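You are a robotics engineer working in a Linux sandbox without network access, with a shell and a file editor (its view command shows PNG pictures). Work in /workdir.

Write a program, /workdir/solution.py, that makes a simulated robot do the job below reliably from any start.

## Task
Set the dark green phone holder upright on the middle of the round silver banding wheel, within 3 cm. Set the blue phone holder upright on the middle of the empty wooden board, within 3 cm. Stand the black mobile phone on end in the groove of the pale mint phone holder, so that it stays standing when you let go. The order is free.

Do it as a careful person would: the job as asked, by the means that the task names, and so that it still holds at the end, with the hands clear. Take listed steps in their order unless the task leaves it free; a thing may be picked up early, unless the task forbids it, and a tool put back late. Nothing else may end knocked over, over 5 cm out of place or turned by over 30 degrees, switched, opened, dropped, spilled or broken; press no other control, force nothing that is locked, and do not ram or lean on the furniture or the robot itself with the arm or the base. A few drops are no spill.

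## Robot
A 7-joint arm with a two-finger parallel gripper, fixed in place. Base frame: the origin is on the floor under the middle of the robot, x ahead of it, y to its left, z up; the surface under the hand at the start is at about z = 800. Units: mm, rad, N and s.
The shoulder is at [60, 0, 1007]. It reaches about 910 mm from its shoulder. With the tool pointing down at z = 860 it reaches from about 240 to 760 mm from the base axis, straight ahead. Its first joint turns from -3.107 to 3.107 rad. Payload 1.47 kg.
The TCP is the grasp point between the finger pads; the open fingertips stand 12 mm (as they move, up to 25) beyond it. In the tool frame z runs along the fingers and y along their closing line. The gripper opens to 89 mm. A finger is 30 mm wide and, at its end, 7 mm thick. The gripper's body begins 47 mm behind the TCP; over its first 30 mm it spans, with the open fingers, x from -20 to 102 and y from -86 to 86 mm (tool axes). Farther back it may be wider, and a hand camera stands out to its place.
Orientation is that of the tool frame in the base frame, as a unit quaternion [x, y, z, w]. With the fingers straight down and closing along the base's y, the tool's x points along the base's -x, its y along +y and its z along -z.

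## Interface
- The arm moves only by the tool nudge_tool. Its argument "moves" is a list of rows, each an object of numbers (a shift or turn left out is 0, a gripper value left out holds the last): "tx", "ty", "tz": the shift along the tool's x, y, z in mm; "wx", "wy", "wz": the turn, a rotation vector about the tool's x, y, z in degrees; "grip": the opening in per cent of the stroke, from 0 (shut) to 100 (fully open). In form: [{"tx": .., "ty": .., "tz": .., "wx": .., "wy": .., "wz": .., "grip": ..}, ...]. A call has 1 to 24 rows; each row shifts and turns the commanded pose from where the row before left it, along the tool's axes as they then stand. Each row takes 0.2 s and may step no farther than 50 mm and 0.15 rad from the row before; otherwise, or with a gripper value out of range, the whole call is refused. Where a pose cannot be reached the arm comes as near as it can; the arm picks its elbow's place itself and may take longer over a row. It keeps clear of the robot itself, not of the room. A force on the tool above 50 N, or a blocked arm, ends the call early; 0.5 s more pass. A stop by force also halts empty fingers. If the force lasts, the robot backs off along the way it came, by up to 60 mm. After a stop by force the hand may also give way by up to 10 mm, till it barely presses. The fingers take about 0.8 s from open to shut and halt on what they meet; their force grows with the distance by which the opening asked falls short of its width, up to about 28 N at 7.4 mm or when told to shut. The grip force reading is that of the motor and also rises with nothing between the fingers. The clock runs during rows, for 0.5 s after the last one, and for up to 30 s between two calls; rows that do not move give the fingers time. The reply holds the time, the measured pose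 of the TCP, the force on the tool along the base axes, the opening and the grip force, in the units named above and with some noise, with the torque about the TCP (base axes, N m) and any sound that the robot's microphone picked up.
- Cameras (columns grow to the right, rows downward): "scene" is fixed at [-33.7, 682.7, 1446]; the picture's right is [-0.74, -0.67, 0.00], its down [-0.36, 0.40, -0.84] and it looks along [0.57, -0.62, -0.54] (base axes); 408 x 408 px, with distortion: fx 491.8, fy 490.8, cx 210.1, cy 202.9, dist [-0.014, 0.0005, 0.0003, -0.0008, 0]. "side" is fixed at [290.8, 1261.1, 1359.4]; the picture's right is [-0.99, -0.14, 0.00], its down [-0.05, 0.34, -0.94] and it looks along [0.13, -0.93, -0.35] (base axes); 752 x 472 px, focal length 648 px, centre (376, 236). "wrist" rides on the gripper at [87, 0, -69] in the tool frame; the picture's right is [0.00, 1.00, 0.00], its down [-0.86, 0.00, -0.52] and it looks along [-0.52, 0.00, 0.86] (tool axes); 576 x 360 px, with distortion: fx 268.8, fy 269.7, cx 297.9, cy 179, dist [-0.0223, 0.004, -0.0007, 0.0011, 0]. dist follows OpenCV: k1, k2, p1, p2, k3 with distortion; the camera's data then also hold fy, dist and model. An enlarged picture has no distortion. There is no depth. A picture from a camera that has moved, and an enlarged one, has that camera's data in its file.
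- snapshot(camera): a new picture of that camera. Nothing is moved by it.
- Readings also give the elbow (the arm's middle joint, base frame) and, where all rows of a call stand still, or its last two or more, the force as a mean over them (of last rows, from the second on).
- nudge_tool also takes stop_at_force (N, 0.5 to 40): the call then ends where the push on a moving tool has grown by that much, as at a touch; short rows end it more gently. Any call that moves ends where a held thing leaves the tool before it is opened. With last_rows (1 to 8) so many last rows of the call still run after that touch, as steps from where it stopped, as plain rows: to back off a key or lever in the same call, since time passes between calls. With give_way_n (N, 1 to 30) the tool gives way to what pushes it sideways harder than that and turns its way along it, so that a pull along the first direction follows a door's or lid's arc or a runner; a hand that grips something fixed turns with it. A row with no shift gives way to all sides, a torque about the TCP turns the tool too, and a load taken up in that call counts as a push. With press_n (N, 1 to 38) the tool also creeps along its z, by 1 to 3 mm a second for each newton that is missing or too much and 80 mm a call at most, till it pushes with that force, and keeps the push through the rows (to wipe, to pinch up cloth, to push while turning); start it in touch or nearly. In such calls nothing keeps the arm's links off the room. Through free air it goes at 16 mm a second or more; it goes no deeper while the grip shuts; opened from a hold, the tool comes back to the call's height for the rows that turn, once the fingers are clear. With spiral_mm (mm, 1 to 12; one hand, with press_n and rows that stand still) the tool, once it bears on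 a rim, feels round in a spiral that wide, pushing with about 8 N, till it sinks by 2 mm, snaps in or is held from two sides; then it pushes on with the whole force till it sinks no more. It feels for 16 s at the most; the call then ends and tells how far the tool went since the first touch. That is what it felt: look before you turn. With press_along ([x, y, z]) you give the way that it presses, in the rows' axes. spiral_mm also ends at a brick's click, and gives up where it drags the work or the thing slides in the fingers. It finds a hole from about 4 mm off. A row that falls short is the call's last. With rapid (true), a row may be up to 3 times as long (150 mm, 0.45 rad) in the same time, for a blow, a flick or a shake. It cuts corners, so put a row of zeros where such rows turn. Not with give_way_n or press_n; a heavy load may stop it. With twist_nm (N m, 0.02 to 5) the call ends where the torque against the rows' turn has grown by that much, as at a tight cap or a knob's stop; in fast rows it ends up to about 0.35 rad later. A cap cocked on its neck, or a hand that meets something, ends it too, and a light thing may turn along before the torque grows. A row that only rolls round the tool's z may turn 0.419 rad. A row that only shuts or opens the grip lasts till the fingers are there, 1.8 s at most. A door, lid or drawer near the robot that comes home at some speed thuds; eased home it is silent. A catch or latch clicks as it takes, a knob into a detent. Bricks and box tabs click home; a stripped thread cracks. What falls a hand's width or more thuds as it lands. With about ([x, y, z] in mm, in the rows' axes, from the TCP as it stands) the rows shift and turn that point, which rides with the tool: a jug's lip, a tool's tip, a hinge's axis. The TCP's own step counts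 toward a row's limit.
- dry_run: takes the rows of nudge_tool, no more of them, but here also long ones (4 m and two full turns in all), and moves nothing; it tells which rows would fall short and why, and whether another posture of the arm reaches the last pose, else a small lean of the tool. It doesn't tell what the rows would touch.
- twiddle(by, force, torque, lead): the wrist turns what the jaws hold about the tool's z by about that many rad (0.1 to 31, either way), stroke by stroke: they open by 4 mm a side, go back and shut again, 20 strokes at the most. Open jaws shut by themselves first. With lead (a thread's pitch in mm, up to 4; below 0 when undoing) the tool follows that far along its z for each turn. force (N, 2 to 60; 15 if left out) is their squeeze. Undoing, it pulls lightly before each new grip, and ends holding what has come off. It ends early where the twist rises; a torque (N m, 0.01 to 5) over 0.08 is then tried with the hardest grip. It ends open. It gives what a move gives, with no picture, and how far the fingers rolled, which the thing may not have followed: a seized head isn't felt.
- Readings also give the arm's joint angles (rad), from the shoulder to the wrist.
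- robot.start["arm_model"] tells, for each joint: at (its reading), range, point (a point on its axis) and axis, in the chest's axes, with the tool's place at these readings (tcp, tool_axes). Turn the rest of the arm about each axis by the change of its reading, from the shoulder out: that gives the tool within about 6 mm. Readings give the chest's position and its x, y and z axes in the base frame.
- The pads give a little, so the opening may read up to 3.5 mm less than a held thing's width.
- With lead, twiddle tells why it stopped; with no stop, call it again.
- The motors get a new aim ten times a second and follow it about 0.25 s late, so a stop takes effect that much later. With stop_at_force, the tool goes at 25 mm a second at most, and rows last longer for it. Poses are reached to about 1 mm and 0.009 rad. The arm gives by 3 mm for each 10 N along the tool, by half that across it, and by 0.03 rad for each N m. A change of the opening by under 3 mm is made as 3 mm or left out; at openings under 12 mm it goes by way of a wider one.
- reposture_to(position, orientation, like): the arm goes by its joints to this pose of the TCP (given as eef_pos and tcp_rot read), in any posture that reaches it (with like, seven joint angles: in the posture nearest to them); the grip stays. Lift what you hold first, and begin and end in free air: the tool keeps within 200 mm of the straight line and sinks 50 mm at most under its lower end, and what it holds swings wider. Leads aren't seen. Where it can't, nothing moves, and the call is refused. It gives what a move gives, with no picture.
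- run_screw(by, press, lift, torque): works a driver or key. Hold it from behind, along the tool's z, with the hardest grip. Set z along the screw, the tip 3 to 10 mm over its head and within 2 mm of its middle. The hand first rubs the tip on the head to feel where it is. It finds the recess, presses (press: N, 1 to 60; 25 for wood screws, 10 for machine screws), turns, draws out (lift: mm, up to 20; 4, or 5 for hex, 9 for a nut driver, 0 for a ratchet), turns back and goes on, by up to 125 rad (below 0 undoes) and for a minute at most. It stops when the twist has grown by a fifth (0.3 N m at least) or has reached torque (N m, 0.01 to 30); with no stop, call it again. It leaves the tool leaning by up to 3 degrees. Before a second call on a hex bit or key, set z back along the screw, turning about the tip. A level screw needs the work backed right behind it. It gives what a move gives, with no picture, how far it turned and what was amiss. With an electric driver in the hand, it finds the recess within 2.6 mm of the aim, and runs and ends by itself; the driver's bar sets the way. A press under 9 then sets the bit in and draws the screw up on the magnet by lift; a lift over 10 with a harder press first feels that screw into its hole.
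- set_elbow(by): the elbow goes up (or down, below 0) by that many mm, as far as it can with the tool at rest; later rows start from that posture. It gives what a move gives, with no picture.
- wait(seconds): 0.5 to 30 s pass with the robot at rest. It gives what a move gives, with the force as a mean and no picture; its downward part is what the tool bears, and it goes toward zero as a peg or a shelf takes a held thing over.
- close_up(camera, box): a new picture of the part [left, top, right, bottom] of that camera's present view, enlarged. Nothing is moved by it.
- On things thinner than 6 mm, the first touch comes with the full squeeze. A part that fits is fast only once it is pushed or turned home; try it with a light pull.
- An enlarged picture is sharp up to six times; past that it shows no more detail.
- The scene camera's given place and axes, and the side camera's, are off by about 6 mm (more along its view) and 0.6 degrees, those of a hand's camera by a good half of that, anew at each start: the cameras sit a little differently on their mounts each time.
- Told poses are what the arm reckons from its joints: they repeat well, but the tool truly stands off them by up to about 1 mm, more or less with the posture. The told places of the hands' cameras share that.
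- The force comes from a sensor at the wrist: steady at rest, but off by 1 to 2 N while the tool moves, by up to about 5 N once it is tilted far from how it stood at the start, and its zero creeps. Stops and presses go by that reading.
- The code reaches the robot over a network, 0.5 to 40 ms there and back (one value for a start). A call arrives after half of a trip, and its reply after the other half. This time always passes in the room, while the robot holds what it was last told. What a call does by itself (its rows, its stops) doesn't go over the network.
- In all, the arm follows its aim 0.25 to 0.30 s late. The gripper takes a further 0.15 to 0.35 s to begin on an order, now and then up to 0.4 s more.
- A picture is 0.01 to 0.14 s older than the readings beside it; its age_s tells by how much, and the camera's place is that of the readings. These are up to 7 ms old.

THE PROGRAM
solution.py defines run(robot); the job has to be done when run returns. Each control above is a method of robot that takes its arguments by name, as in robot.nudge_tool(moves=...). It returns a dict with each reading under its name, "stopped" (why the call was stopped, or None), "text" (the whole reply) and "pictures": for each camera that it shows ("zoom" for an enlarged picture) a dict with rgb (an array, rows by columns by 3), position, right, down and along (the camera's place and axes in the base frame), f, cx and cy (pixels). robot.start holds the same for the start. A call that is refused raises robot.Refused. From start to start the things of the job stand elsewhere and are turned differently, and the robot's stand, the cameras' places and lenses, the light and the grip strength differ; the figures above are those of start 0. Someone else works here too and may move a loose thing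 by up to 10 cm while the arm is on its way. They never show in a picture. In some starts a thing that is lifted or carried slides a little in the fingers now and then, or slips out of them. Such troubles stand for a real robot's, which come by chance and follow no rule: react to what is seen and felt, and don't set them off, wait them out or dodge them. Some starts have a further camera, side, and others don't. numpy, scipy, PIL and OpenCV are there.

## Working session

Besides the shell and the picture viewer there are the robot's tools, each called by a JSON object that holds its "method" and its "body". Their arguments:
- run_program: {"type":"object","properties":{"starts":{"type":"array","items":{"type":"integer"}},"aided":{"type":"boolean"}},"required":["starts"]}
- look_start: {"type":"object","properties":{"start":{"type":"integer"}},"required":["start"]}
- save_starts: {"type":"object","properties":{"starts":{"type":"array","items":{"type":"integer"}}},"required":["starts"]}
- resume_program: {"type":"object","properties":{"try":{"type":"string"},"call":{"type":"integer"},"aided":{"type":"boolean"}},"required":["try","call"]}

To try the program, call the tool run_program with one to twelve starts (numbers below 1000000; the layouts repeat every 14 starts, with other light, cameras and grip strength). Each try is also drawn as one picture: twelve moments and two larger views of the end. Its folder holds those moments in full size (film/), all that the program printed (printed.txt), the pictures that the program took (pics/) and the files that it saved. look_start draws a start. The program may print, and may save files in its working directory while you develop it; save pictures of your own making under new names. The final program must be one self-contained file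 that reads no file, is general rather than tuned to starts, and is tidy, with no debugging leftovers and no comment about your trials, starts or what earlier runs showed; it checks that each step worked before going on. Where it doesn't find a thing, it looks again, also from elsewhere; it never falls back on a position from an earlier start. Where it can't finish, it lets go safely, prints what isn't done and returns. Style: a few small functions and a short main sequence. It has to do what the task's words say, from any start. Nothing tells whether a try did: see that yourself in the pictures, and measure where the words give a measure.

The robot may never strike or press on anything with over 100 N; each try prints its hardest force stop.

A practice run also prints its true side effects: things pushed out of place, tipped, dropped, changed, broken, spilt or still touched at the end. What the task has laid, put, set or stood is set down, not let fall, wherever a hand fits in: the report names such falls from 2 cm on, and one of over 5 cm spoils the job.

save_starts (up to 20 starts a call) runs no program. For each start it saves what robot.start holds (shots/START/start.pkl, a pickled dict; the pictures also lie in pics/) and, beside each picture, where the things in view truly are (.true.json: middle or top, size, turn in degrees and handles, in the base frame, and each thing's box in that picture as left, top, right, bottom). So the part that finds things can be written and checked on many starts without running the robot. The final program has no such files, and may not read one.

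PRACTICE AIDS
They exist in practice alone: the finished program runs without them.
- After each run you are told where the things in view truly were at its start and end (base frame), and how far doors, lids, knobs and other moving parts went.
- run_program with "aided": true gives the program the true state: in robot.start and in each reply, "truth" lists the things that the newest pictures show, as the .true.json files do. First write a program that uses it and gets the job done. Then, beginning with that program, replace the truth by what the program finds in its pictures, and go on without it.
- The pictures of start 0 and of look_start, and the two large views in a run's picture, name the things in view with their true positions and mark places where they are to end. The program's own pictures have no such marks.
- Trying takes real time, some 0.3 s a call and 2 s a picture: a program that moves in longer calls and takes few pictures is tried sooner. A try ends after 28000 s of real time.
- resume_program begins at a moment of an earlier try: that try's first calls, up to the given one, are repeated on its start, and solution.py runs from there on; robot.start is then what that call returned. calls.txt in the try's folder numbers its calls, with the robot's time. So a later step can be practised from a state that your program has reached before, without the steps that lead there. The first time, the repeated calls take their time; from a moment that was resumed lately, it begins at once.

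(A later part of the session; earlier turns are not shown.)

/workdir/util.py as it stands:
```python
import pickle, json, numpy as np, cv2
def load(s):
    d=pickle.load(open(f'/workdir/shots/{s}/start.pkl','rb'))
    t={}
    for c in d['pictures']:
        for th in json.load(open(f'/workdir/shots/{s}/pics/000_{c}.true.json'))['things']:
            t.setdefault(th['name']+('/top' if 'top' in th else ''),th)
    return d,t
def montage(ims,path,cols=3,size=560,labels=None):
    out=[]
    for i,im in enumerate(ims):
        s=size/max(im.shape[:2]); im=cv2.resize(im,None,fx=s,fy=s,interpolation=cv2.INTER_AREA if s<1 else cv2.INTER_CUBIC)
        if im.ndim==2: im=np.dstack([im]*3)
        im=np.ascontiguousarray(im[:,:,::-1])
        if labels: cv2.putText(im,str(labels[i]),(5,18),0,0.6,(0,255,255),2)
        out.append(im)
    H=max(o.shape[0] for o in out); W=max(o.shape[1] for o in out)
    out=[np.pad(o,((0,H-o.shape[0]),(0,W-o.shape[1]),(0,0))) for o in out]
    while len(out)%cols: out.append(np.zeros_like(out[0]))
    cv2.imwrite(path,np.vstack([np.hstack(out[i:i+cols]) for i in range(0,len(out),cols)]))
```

{"method": "run_program", "body": {"starts": [0], "aided": true}}

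```text
start 0: the program ran to its end; ended at 164 s after 149 calls; force stops 0; side effects: none; picture: runs/003_start0/film.png
truly, at the start (base frame, mm): dark green phone holder middle [589.0, 169.0, 817.0], turned -41.0 degrees; banding wheel top top [640.0, -170.0, 860.0], turned -90.0 degrees; blue phone holder middle [715.0, 147.0, 818.0], turned 52.0 degrees; ware board top [344.0, 82.0, 812.0], turned 90.0 degrees; mobile phone middle [556.0, 351.0, 805.0], turned -8.0 degrees; mint phone holder groove top [430.0, 350.0, 806.0], turned -90.0 degrees; banding wheel middle [640.0, -170.0, 854.0], turned to 0.0 degrees (shut 0.0, open 360.0); bisque phone holder middle [500.0, -349.0, 818.0], turned -10.0 degrees; ware board middle [344.0, 82.0, 806.0], turned 90.0 degrees; banding wheel base middle [640.0, -170.0, 820.0], turned -90.0 degrees; needle tool middle [561.0, 21.0, 805.0], turned -138.0 degrees; damp clay phone holder middle [639.0, -351.0, 819.0], turned 10.0 degrees
truly, at the end (base frame, mm): dark green phone holder middle [589.0, 169.0, 817.0], turned -41.0 degrees; banding wheel top top [640.0, -170.0, 860.0], turned -90.0 degrees; blue phone holder middle [715.0, 147.0, 818.0], turned 52.0 degrees; ware board top [344.0, 82.0, 812.0], turned 90.0 degrees; mobile phone middle [556.0, 351.0, 805.0], turned -8.0 degrees; mint phone holder groove top [430.0, 350.0, 806.0], turned -90.0 degrees; volume down button middle [521.0, 380.0, 806.0], slid to -0.0 (shut 0.0, open 1.0); phone side button middle [597.0, 368.0, 806.0], slid to -0.0 (shut 0.0, open 1.0); volume up button middle [523.0, 396.0, 806.0], slid to -0.0 (shut 0.0, open 1.0); mint phone holder middle [430.0, 358.0, 820.0], turned -90.0 degrees; lime green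 phone holder middle [775.0, 325.0, 820.0], turned -171.0 degrees; needle tool middle [561.0, 21.0, 805.0], turned -138.0 degrees; ware board middle [344.0, 82.0, 806.0], turned 90.0 degrees; clay slab middle [520.0, 680.0, 815.0]; slab guide stick middle [630.0, 672.0, 815.0], turned -90.0 degrees; slab board middle [565.0, 680.0, 806.0], turned -90.0 degrees
truly, parts that move: banding wheel turns from 0 (shut) to 360 (open) degrees: 0 at the start, 0 to 0 on the way, 0 at the end; volume down button slides from 0 (shut) to 1 (open) mm: -0 at the start, -0 to -0 on the way, -0 at the end; volume up button slides from 0 (shut) to 1 (open) mm: -0 at the start, -0 to -0 on the way, -0 at the end; phone side button slides from 0 (shut) to 1 (open) mm: -0 at the start, -0 to -0 on the way, -0 at the end
] F [0.1, 0.2, 0.2] T [-0.03, 0.02, 0.0] w 88.8 0.0 [0.278, 0.23, 0.084, 1.819, -0.019, 1.093, -2.269] None []
green 82.9 [543.5, 85.5, 910.1] [ 0.419  0.759 -0.498] F [-0.3, -0.2, 0.8] T [-0.09, 0.03, -0.01] w 88.8 0.0 [1.648, -0.342, -1.724, 2.409, 1.265, 0.658, -2.271] None []
green 90.8 [573.6, 141.1, 945.9] [-0.002  0.003 -1.   ] F [0.1, 0.3, -0.2] T [-0.05, 0.02, -0.01] w 88.8 0.1 [0.344, 0.227, -0.086, 1.82, 0.026, 1.098, 2.323] None []
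blue 95.7 [677.4, 139.7, 945.4] [ 0.506  0.103 -0.856] F [-0.1, 0.3, 0.5] T [-0.06, 0.02, -0.03] w 88.8 0.1 [-0.257, 0.302, 0.496, 1.984, -0.374, 0.365, 0.293] None []
blue 100.7 [722.4, 110.1, 944.7] [-0.105  0.503 -0.858] F [0.2, 0.2, -0.1] T [-0.03, 0.03, 0.01] w 88.8 0.0 [-0.276, 0.96, 0.59, 0.855, 0.065, 1.477, -1.676] None []
blue 106.9 [711.8, 159.9, 950.9] [ 0.068 -0.335 -0.94 ] F [-0.4, 0.0, 0.2] T [-0.01, -0.06, 0.02] w 88.8 0.0 [0.585, 0.881, -0.476, 0.888, 0.012, 1.454, 1.627] None []
blue 113.9 [687.1, 165.3, 947.1] [-0.004  0.001 -1.   ] F [-0.3, 0.4, 0.1] T [-0.06, -0.06, 0.0] w 88.8 0.1 [0.216, 0.667, 0.066, 1.157, -0.04, 1.321, -2.283] None []
blue 118.0 [662.5, 67.4, 910.3] [ 0.472  0.724 -0.502] F [-0.3, -0.1, 1.0] T [-0.11, 0.05, -0.04] w 88.8 0.0 [-0.836, 0.497, 0.819, 2.012, 1.18, 0.62, -2.115] None []
blue 125.5 [697.2, 119.7, 948.0] [ 0.003  0.004 -1.   ] F [-0.5, 0.7, 0.2] T [-0.11, -0.06, 0.01] w 88.8 0.0 [0.234, 0.661, -0.077, 1.168, 0.052, 1.312, 2.309] None []
phone 130.6 [524.1, 330.5, 933.4] [ 0.436  0.274 -0.857] F [-0.3, 0.1, 0.2] T [-0.04, -0.01, -0.01] w 88.8 0.0 [0.527, 0.098, 0.087, 2.258, -0.143, 0.246, 0.178] None []
phone 135.4 [576.9, 318.5, 933.3] [-0.277  0.436 -0.856] F [0.1, 0.1, 1.2] T [-0.09, -0.04, 0.0] w 88.8 0.1 [0.161, 0.586, 0.279, 1.417, 0.4, 1.274, -1.873] None []
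phone 142.1 [549.2, 362.0, 938.1] [ 0.18  -0.289 -0.94 ] F [0.2, 0.7, 0.5] T [-0.09, 0.05, -0.02] w 88.8 0.1 [0.887, 0.555, -0.173, 1.393, -0.262, 1.274, 1.836] None []
refused it found no way there; nothing moved
phone 150.8 [524.8, 358.9, 935.2] [ 0.002  0.004 -1.   ] F [-0.1, 0.4, -0.3] T [-0.07, -0.01, 0.0] w 88.8 0.0 [0.569, 0.417, 0.108, 1.585, -0.045, 1.138, -2.227] None []
phone 155.3 [536.3, 258.7, 897.3] [ 0.19   0.844 -0.501] F [-0.2, 0.0, 0.8] T [-0.12, 0.02, -0.02] w 88.8 0.1 [0.223, 0.215, 0.005, 2.241, 1.536, 0.894, -2.32] None []
phone 163.8 [548.8, 318.6, 934.6] [ 0.003  0.002 -1.   ] F [0.0, 0.2, 0.4] T [-0.05, 0.01, 0.0] w 88.8 0.0 [0.576, 0.405, 0.002, 1.6, 0.0, 1.133, 2.368] None []
```

```bash
cd /workdir; python3 -c "
from util import *
L=pickle.load(open('runs/003_start0/log.pkl','rb'))
D={l['tag']:l for l in L}
g=lambda im:(255*(im/255.)**0.6).astype(np.uint8)
Z=['f_full','f_left','f_lefttip','hand-8','hand82','tip82']
montage([g(D[z]['pic']['rgb']) for z in Z],'pics/m.png',3,660,Z)
"
```

```text
(no output)
```

View /workdir/pics/m.png

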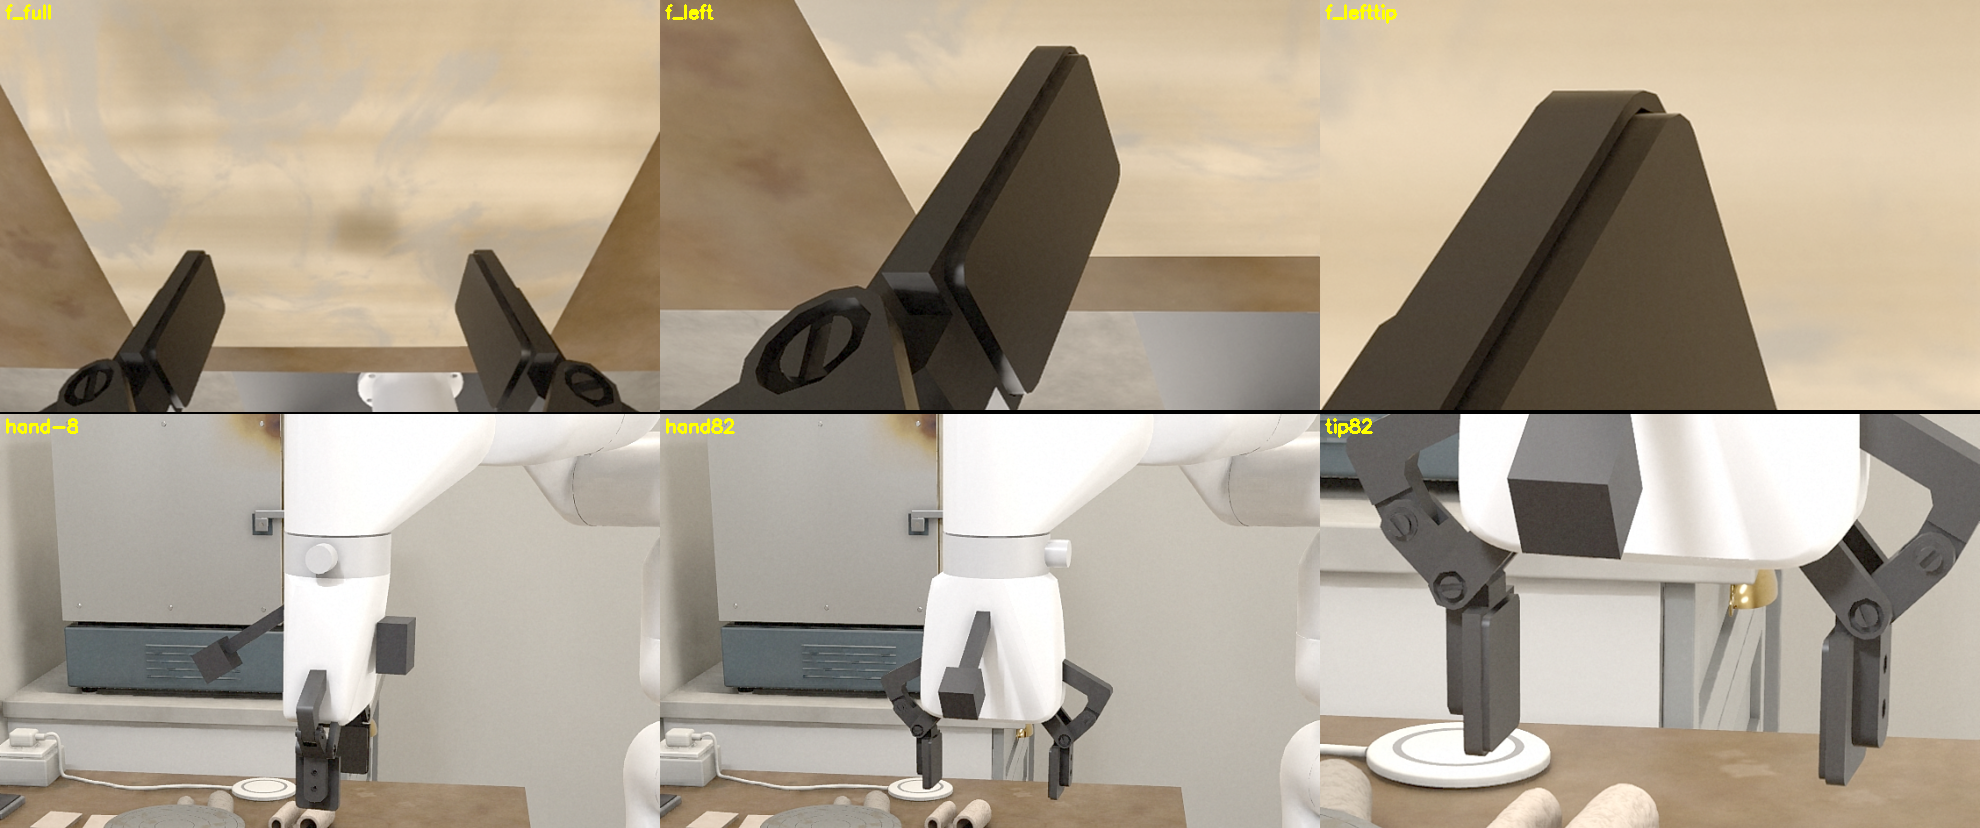

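```bash
cd /workdir; cat > dev/ba.py <<'E'
import sys; sys.path.insert(0,'/workdir')
from util import *
from scipy.spatial.transform import Rotation as Rot
from scipy.optimize import least_squares
L=pickle.load(open(sys.argv[1],'rb'))
W=[l for l in L if l['pic']['rgb'].shape[1]==576]
rel=np.array([np.r_[l['R'].T@(l['pic']['position']-l['p']),l['R'].T@l['pic']['along'],l['R'].T@l['pic']['right']] for l in W])
print('cam in tool',rel.mean(0).round(4),rel.std(0).round(4))
V=[l['pic'] for l in W if not l['tag'].startswith('f_')]
sift=cv2.SIFT_create(contrastThreshold=0.02)
def K(p): return np.array([[p['f'],0,p['cx']],[0,p.get('fy',p['f']),p['cy']],[0,0,1]])
F=[]
for p in V:
    g=cv2.cvtColor(p['rgb'],cv2.COLOR_RGB2GRAY); k,d=sift.detectAndCompute(g,None)
    uv=np.array([x.pt for x in k])-0.25+float(sys.argv[2])
    n=cv2.undistortPoints(uv[:,None],K(p),np.array(p.get('dist',np.zeros(5))))[:,0]
    F.append((np.c_[n,np.ones(len(n))],d,np.c_[p['right'],p['down'],p['along']],p['position'],p['f']))
def tri(a,b,Ra,Rb,pa,pb):
    da=a@Ra.T; db=b@Rb.T; n=np.cross(da,db); nn=(n**2).sum(1); w=pb-pa
    gap=(n*w).sum(1)/np.sqrt(nn); s=(np.cross(w,db)*n).sum(1)/nn
    return gap,pa+da*s[:,None],np.sqrt(nn)
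M=[]
bf=cv2.BFMatcher()
for i in range(len(F)):
  for j in range(i+1,len(F)):
    if np.linalg.norm(F[i][3]-F[j][3])<40: continue
    m=[a for a,b in bf.knnMatch(F[i][1],F[j][1],k=2) if a.distance<0.65*b.distance]
    if len(m)<8: continue
    a=F[i][0][[x.queryIdx for x in m]]; b=F[j][0][[x.trainIdx for x in m]]
    gap,P,s=tri(a,b,F[i][2],F[j][2],F[i][3],F[j][3])
    ok=(abs(gap)<15)&(abs(P[:,2]-820)<60)&(s>0.2)
    if ok.sum()>=8: M.append((i,j,a[ok],b[ok]))
print(len(M),sum(len(m[2]) for m in M))
def res(x,pts=False):
    dR=Rot.from_rotvec(x[3:]/1000).as_matrix(); out=[];Ps=[]
    for i,j,a,b in M:
        gap,P,s=tri(a,b,F[i][2]@dR,F[j][2]@dR,F[i][3]+F[i][2]@x[:3],F[j][3]+F[j][2]@x[:3]); out.append(gap); Ps.append(P)
    return np.vstack(Ps) if pts else np.concatenate(out)
r=least_squares(res,np.zeros(6),loss='cauchy',f_scale=0.5)
print(r.x.round(2),np.median(abs(r.fun)),np.median(abs(res(np.zeros(6)))))
P=res(r.x,True); P=P[abs(r.fun)<0.7]
h,e=np.histogram(P[:,2],np.arange(795,816,0.5)); print(list(zip(e,h)))
E
python3 dev/ba.py runs/003_start0/log.pkl 0;  python3 dev/ba.py runs/003_start0/log.pkl 0.5 | sed -n 3p
```

```text
cam in tool [ 8.66788e+01 -7.57000e-02 -6.91154e+01 -5.16800e-01 -1.00000e-04
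  8.56100e-01 -1.00000e-03  1.00000e+00 -5.00000e-04] [4.846e-01 5.281e-01 2.526e-01 8.000e-04 8.000e-04 5.000e-04 1.000e-03
 0.000e+00 8.000e-04]
289 7297
[ 1.89  4.86  1.54 -3.42 -5.41  1.06] 0.5604037604795677 3.8905134452177372
[(np.float64(795.0), np.int64(0)), (np.float64(795.5), np.int64(0)), (np.float64(796.0), np.int64(0)), (np.float64(796.5), np.int64(3)), (np.float64(797.0), np.int64(2)), (np.float64(797.5), np.int64(2)), (np.float64(798.0), np.int64(2)), (np.float64(798.5), np.int64(3)), (np.float64(799.0), np.int64(3)), (np.float64(799.5), np.int64(6)), (np.float64(800.0), np.int64(3)), (np.float64(800.5), np.int64(2)), (np.float64(801.0), np.int64(3)), (np.float64(801.5), np.int64(2)), (np.float64(802.0), np.int64(3)), (np.float64(802.5), np.int64(2)), (np.float64(803.0), np.int64(5)), (np.float64(803.5), np.int64(1)), (np.float64(804.0), np.int64(5)), (np.float64(804.5), np.int64(3)), (np.float64(805.0), np.int64(8)), (np.float64(805.5), np.int64(9)), (np.float64(806.0), np.int64(9)), (np.float64(806.5), np.int64(8)), (np.float64(807.0), np.int64(33)), (np.float64(807.5), np.int64(71)), (np.float64(808.0), np.int64(154)), (np.float64(808.5), np.int64(195)), (np.float64(809.0), np.int64(337)), (np.float64(809.5), np.int64(589)), (np.float64(810.0), np.int64(580)), (np.float64(810.5), np.int64(556)), (np.float64(811.0), np.int64(400)), (np.float64(811.5), np.int64(204)), (np.float64(812.0), np.int64(94)), (np.float64(812.5), np.int64(80)), (np.float64(813.0), np.int64(112)), (np.float64(813.5), np.int64(117)), (np.float64(814.0), np.int64(44)), (np.float64(814.5), np.int64(17)), (np.float64(815.0), np.int64(7))]
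 0.000e+00 8.000e-04]
```

```bash
cd /workdir; cat > dev/fing.py <<'E'
import sys; sys.path.insert(0,'/workdir')
from util import *
from scipy.spatial.transform import Rotation as Rot
np.set_printoptions(suppress=True,precision=2,linewidth=150)
L=pickle.load(open('runs/003_start0/log.pkl','rb')); D={l['tag']:l for l in L}
x=np.array([1.89,4.86,1.54,-3.42,-5.41,1.06])
s=0.5168;c=np.sqrt(1-s*s)
C=np.array([[0,1,0],[-c,0,-s],[-s,0,c]]).T; c0=np.array([86.7,0,-69.1])
Ct=C@Rot.from_rotvec(x[3:]/1000).as_matrix(); ct=c0+C@x[:3]; print(ct)
for tag,sg in (('f_left',-1),('f_right',1)):
    p=D[tag]['pic']; g=cv2.resize(p['rgb'][:,:,0],None,fx=4,fy=4,interpolation=cv2.INTER_CUBIC)
    m=(cv2.GaussianBlur(g,(0,0),2)<62).astype(np.uint8)
    cs=max(cv2.findContours(m,cv2.RETR_EXTERNAL,cv2.CHAIN_APPROX_NONE)[0],key=cv2.contourArea)
    ap=(cv2.approxPolyDP(cs,3,True)[:,0]+0.5)/4-0.5
    d=np.c_[(ap[:,0]-p['cx'])/p['f'],(ap[:,1]-p['cy'])/p['f'],np.ones(len(ap))]@Ct.T
    for uv,r in zip(ap,d):
        if uv[1]<270: print(tag,uv,*[ct+r*(sg*y-ct[1])/r[1] for y in (44.4,51.4)])
E
python3 dev/fing.py
```

```text
[ 81.74   1.89 -70.29]
f_left [372.12  50.62] [ 11.65 -44.4   11.26] [  1.06 -51.4   23.59]
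f_left [368.88  47.88] [ 12.96 -44.4   10.49] [  2.56 -51.4   22.7 ]
f_left [361.62  47.62] [ 14.89 -44.4    8.29] [  4.78 -51.4   20.17]
f_left [363.38  46.38] [ 14.63 -44.4    8.93] [  4.49 -51.4   20.91]
f_left [361.88  42.62] [ 15.58 -44.4    8.82] [  5.57 -51.4   20.78]
f_left [357.88  40.38] [ 16.9  -44.4    7.84] [  7.09 -51.4   19.66]
f_left [328.88  41.12] [ 23.14 -44.4    0.14] [ 14.28 -51.4   10.79]
f_left [325.88  43.38] [ 23.43 -44.4   -0.75] [ 14.62 -51.4    9.77]
f_left [279.12 111.38] [ 23.57 -44.4  -14.87] [ 14.78 -51.4   -6.49]
f_left [271.88 117.38] [ 24.1  -44.4  -16.42] [ 15.38 -51.4   -8.27]
f_left [179.88 250.62] [ 24.23 -44.4  -34.76] [ 15.53 -51.4  -29.39]
f_left [177.38 251.38] [ 24.48 -44.4  -35.  ] [ 15.82 -51.4  -29.66]
f_left [169.88 249.12] [ 25.62 -44.4  -35.46] [ 17.14 -51.4  -30.2 ]
f_left [148.12 252.88] [ 27.87 -44.4  -37.25] [ 19.73 -51.4  -32.25]
f_left [119.12 266.38] [ 29.91 -44.4  -39.79] [ 22.07 -51.4  -35.17]
f_left [373.62 224.38] [-15.91 -44.4   -4.86] [-30.68 -51.4    5.04]
f_left [373.62 221.88] [-15.52 -44.4   -4.62] [-30.23 -51.4    5.31]
f_left [399.38 156.88] [-15.28 -44.4    9.77] [-29.95 -51.4   21.88]
f_left [400.12 143.38] [-13.25 -44.4   11.48] [-27.61 -51.4   23.85]
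f_right [186.38  48.62] [13.47 44.4   9.73] [ 2.23 51.4  22.91]
f_right [159.88 144.38] [-11.24  44.4    9.77] [-26.55  51.4   22.95]
f_right [159.88 152.38] [-12.6   44.4    8.95] [-28.13  51.4   22.  ]
f_right [162.12 161.88] [-13.22  44.4    7.16] [-28.85  51.4   19.91]
f_right [185.38 222.38] [-13.21  44.4   -5.9 ] [-28.85  51.4    4.7 ]
f_right [185.38 224.88] [-13.59  44.4   -6.13] [-29.29  51.4    4.43]
f_right [423.62 259.62] [ 31.22  44.4  -39.65] [ 22.91  51.4  -34.6 ]
f_right [380.62 250.88] [ 26.98  44.4  -36.19] [ 17.96  51.4  -30.57]
f_right [377.62 251.88] [ 26.51  44.4  -36.  ] [ 17.42  51.4  -30.36]
f_right [375.62 250.12] [ 26.4   44.4  -35.76] [ 17.29  51.4  -30.07]
f_right [283.12 112.62] [ 26.1   44.4  -17.34] [16.94 51.4  -8.62]
f_right [278.12 111.38] [ 25.4   44.4  -16.47] [16.12 51.4  -7.6 ]
f_right [276.12 109.38] [ 25.28  44.4  -16.01] [15.98 51.4  -7.07]
f_right [231.38  40.88] [25.18 44.4  -2.25] [15.87 51.4   8.95]
f_right [228.38  39.62] [24.75 44.4  -1.43] [15.36 51.4   9.91]
f_right [198.12  39.38] [17.97 44.4   6.82] [ 7.47 51.4  19.52]
f_right [194.12  44.62] [16.18 44.4   7.59] [ 5.38 51.4  20.42]
f_right [197.12  46.62] [16.67 44.4   6.49] [ 5.96 51.4  19.13]
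f_right [188.12  47.12] [14.19 44.4   9.29] [ 3.06 51.4  22.39]
```

```bash
cd /workdir; cat > dev/shape.py <<'E'
import sys; sys.path.insert(0,'/workdir')
from util import *
from scipy.spatial.transform import Rotation as Rot
from scipy.optimize import minimize
np.set_printoptions(suppress=True,precision=1,linewidth=150)
L=pickle.load(open('runs/003_start0/log.pkl','rb')); D={l['tag']:l for l in L}
x=np.array([1.4,4.86,1.54,-3.42,-5.41,1.06])
def cam(p):
    C=np.c_[p['right'],p['down'],p['along']]; return p['position']+C@x[:3],C@Rot.from_rotvec(x[3:]/1000).as_matrix()
def proj(p,P):
    c,C=cam(p); d=(P-c)@C; return d[:,:2]/d[:,2:]*p['f']+[p['cx'],p['cy']]
def parts(s):
    out=[];t=np.linspace(0,2*np.pi,24,endpoint=False)
    for (cx,w,h,l) in (s[0:4],s[4:8]):
        e=2/s[8]; X=cx+w/2*np.sign(np.cos(t))*abs(np.cos(t))**e; Z=h/2+h/2*np.sign(np.sin(t))*abs(np.sin(t))**e
        out.append(np.vstack([np.c_[X,np.full(24,y),Z] for y in (-l/2,l/2)]))
    out.append(np.array([[a,b,c] for a in (s[0],s[4]) for b in (-s[9]/2,s[9]/2) for c in (0,5.5)]))
    return out
def render(p,s,pose):
    R=Rot.from_euler('z',pose[2],degrees=True).as_matrix(); m=np.zeros(p['rgb'].shape[:2],np.uint8)
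    for q in parts(s):
        uv=proj(p,q@R.T+[pose[0],pose[1],800]); cv2.fillConvexPoly(m,cv2.convexHull((uv*16).round().astype(np.int32)),1,8,4)
    return m
ims=[]
for name,pose,s0 in (('mint',[430,358,-90],[-20,42,40,74,29,24,27,74,2.3,72]),('green',[589,169,-41],[-25,35,34,74,28,28,28,74,2.3,72]),('blue',[715,147,52],[-20,36,36,75,25,25,27,75,2.3,72])):
    V=[D[f'{name}_{k}']['pic'] for k in range(7) if f'{name}_{k}' in D]
    S=[]
    for p in V:
        f=cv2.GaussianBlur(p['rgb'].astype(np.float32),(0,0),0.8)+3
        S.append(np.clip((np.log(np.maximum(f[...,1],f[...,2])/f[...,0])+0.2)/0.1,-1,1))
    best=None
    for flip in (1,-1):
        s=np.array(s0,float); s[[0,4]]*=flip
        v=np.r_[s,pose]; cost=lambda v:-sum((render(p,v[:10],v[10:])*sc).sum() for p,sc in zip(V,S))
        c=cost(v)
        if best is None or c<best[0]: best=(c,v)
    c,v=best
    for step in (1,0.5,0.25,0.12):
        go=True
        while go:
            go=False
            for i in range(13):
                for d in (step,-step):
                    w=v.copy(); w[i]+=d*(0.2 if i==8 else 1); cw=cost(w)
                    if cw<c: c,v,go=cw,w,True
    print(name,v)
    for p in V[0],V[3],V[-2]:
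        im=p['rgb'].copy(); cv2.drawContours(im,cv2.findContours(render(p,v[:10],v[10:]),0,1)[0],-1,(255,0,0),1); ims.append(im[:,100:476])
# phone seen flat
R=Rot.from_euler('z',-8,degrees=True).as_matrix()
for k in (0,1,2):
    p=D[f'phone_{k}']['pic']; X,Y=np.meshgrid(np.arange(-90,90,.25),np.arange(-45,45,.25))
    P=np.c_[Y.ravel(),X.ravel(),np.zeros(X.size)]@R.T+[556,351,810.7]; uv=proj(p,P).astype(np.float32)
    im=cv2.remap(p['rgb'],uv[:,0].reshape(X.shape),uv[:,1].reshape(X.shape),cv2.INTER_CUBIC)
    g=im[...,1].astype(float); m=(g>70)&(im[...,0]<0.85*g)
    n,lab,st,_=cv2.connectedComponentsWithStats(m.astype(np.uint8))
    print([(s[0]/4-90,(s[0]+s[2])/4-90,s[1]/4-45,(s[1]+s[3])/4-45) for s in st[1:].tolist() if s[4]>5000])
    if k<2: cv2.imwrite(f'pics/ph{k}.png',(255*(im[:,:,::-1]/255.)**.6).astype(np.uint8))
montage(ims,'pics/m.png',5,376)
cv2.imwrite('pics/m2.png',np.hstack([cv2.imread('pics/ph0.png'),cv2.imread('pics/ph1.png')]))
E
python3 dev/shape.py
```

```text
mint [-21.   42.1  37.6  73.9  28.   23.8  26.8  73.    2.4  73.5 430.2 358.  -90.2]
green [-25.5  33.2  33.1  73.   29.   27.   27.9  72.5   2.3  72.4 589.  170.  -40.5]
blue [-20.1  34.9  33.6  74.   26.   23.5  27.5  74.5   2.5  73.  715.  147.   52.5]
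[(7.0, 23.75, -29.75, 30.0), (-48.0, -31.25, -29.25, 30.5), (-29.75, -13.0, -29.5, 30.5), (-11.25, 5.5, -29.5, 30.25)]
[(-29.75, -12.75, -28.75, 31.5), (-11.0, 5.75, -28.75, 31.25), (7.5, 24.25, -29.0, 31.0), (-48.0, -31.25, -28.5, 31.5)]
[(-30.0, -13.0, -28.75, 31.25), (-11.25, 5.5, -28.75, 31.25), (7.25, 24.0, -29.0, 31.0), (-48.25, -31.25, -28.5, 31.25)]
```

View /workdir/pics/m.png

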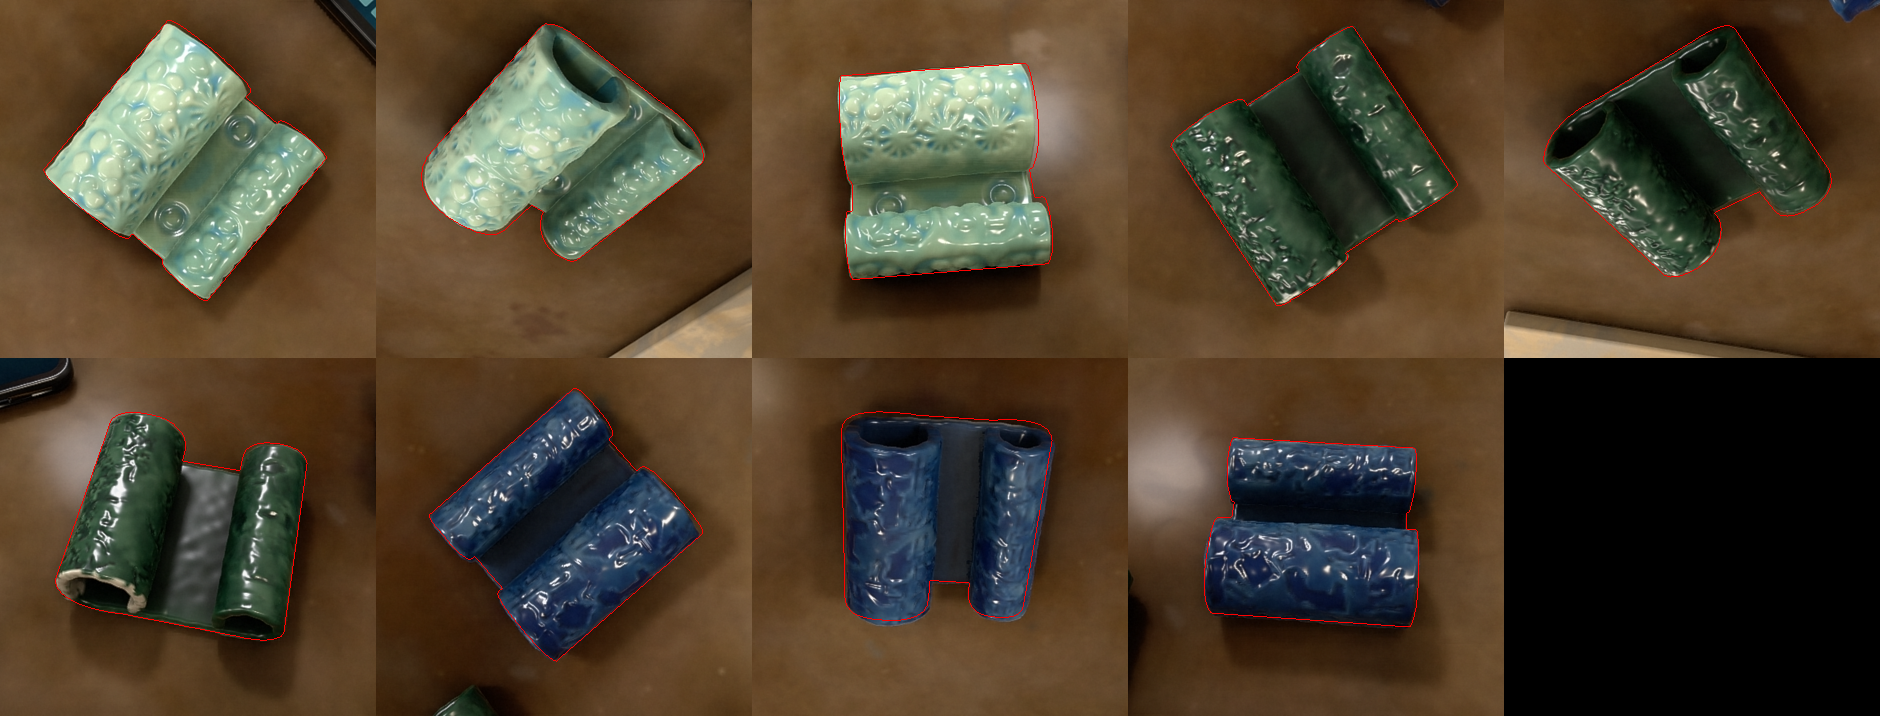

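View /workdir/pics/m2.png

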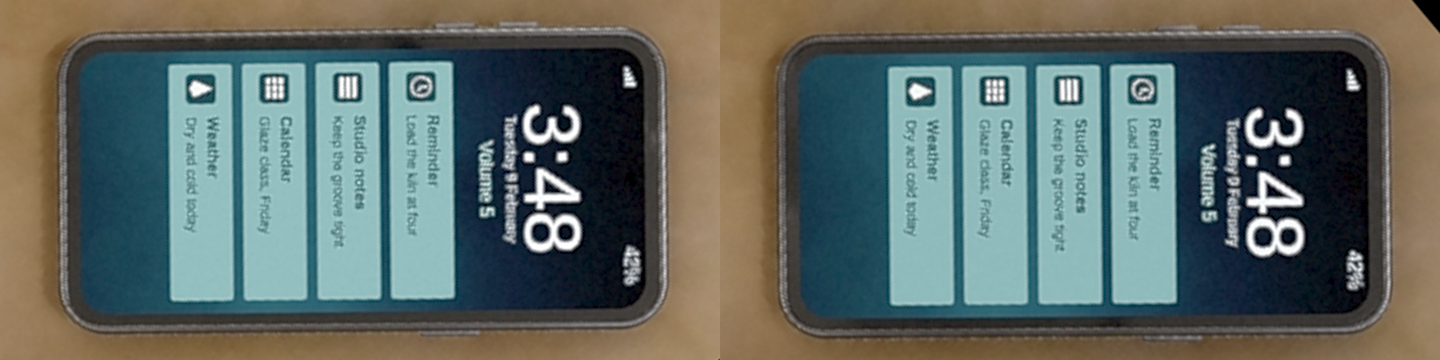

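```bash
cd /workdir; cat > dev/col.py <<'E'
import sys; sys.path.insert(0,'/workdir')
from util import *
np.set_printoptions(suppress=True,precision=2,linewidth=170)
def proj(p,P):
    d=(np.array(P,float)-p['position'])@np.c_[p['right'],p['down'],p['along']]; return d[...,:2]/d[...,2:]*p['f']+[p['cx'],p['cy']]
S={}
for s in range(20):
    d,t=load(s)
    for c in ('wrist','scene'):
        p=d['pictures'][c]; f=np.log(cv2.GaussianBlur(p['rgb'].astype(np.float32),(0,0),0.7)+6)
        F=np.dstack([f[...,1]-f[...,0],f[...,2]-f[...,1],f[...,1]]); H,W=F.shape[:2]
        def samp(P):
            uv=proj(p,P).round().astype(int); ok=(uv[:,0]>=0)&(uv[:,0]<W)&(uv[:,1]>=0)&(uv[:,1]<H)
            if c=='wrist': ok&=~((uv[:,1]>215)&(abs(uv[:,0]-298)>80))
            return F[uv[ok,1],uv[ok,0]]
        X,Y=np.meshgrid(np.arange(300,800,10),np.arange(-300,500,10)); tb=samp(np.c_[X.ravel(),Y.ravel(),np.full(X.size,800)])
        ref=np.median(tb,0)
        if c=='wrist': print(s,ref,end='; ')
        S.setdefault(('table',c),[]).append(np.percentile(tb-ref,[10,50,75],axis=0))
        for k,(rx,ry,dz,oy) in {'dark green phone holder':(25,25,8,0),'blue phone holder':(25,25,8,0),'mint phone holder':(25,25,8,0),'lime green phone holder':(25,25,8,0),'bisque phone holder':(25,25,8,0),'ware board/top':(130,90,0,0),'banding wheel top/top':(50,50,0,0),'mobile phone':(18,22,5,-12),'clay slab':(30,30,0,0)}.items():
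            if k not in t: continue
            th=t[k]; P=np.array(th.get('centre',th.get('top'))); a=np.radians(th.get('yaw',0))
            X,Y=np.meshgrid(np.linspace(-rx,rx,20),np.linspace(-ry,ry,20)+oy); X=X.ravel();Y=Y.ravel()
            v=samp(P+np.c_[X*np.cos(a)-Y*np.sin(a),X*np.sin(a)+Y*np.cos(a),np.full(400,dz)])
            if len(v)>350: S.setdefault((k,c),[]).append(np.percentile(v-ref,[10,50,90],axis=0))
print()
for k in sorted(S):
    if k[1]!='wrist': continue
    a=np.array(S[k]); print(k[0][:12].ljust(12),len(a),'p10',np.median(a[:,0],0),'p90',np.median(a[:,2],0),'| medians from',a[:,1].min(0),'to',a[:,1].max(0))
E
python3 dev/col.py
```

```text
0 [-0.29 -0.42  4.45]; 1 [-0.3  -0.49  4.16]; 2 [-0.06 -0.36  4.56]; 3 [-0.3  -0.45  4.32]; 4 [-0.17 -0.3   4.68]; 5 [-0.23 -0.42  4.3 ]; 6 [-0.3  -0.52  4.16]; 7 [-0.31 -0.4   4.56]; 8 [-0.3  -0.46  4.34]; 9 [-0.27 -0.48  4.29]; 10 [-0.31 -0.51  4.25]; 11 [-0.27 -0.39  4.37]; 12 [-0.25 -0.39  4.25]; 13 [-0.25 -0.46  4.3 ]; 14 [-0.37 -0.53  4.38]; 15 [-0.42 -0.54  4.32]; 16 [-0.31 -0.58  4.28]; 17 [-0.28 -0.49  4.43]; 18 [-0.34 -0.49  4.27]; 19 [-0.26 -0.46  4.37]; 
banding whee 6 p10 [0.2  0.28 0.43] p90 [0.23 0.32 0.6 ] | medians from [0.12 0.19 0.18] to [0.25 0.39 0.62]
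bisque phone 9 p10 [ 0.08  0.17 -0.23] p90 [0.16 0.27 0.84] | medians from [0.03 0.14 0.36] to [0.17 0.33 0.91]
blue phone h 7 p10 [ 0.39  0.59 -1.24] p90 [0.64 0.85 0.07] | medians from [ 0.49  0.68 -0.2 ] to [ 0.56  0.78 -0.09]
clay slab    1 p10 [0.21 0.36 0.58] p90 [0.23 0.38 0.67] | medians from [0.22 0.36 0.63] to [0.22 0.36 0.63]
dark green p 5 p10 [ 0.01 -0.06 -0.97] p90 [0.65 0.19 0.02] | medians from [ 0.39  0.06 -0.45] to [ 0.58  0.15 -0.18]
mint phone h 8 p10 [0.4  0.15 0.2 ] p90 [0.55 0.32 1.01] | medians from [0.44 0.24 0.58] to [0.5  0.31 0.71]
mobile phone 8 p10 [0.75 0.51 0.2 ] p90 [0.9  0.54 0.58] | medians from [0.77 0.47 0.35] to [0.86 0.59 0.58]
table        20 p10 [-0.07 -0.17 -0.34] p90 [0.13 0.18 0.3 ] | medians from [ 0.  0. -0.] to [0. 0. 0.]
ware board/t 4 p10 [0.12 0.15 0.73] p90 [0.17 0.25 0.92] | medians from [0.13 0.19 0.75] to [0.16 0.25 0.84]
```

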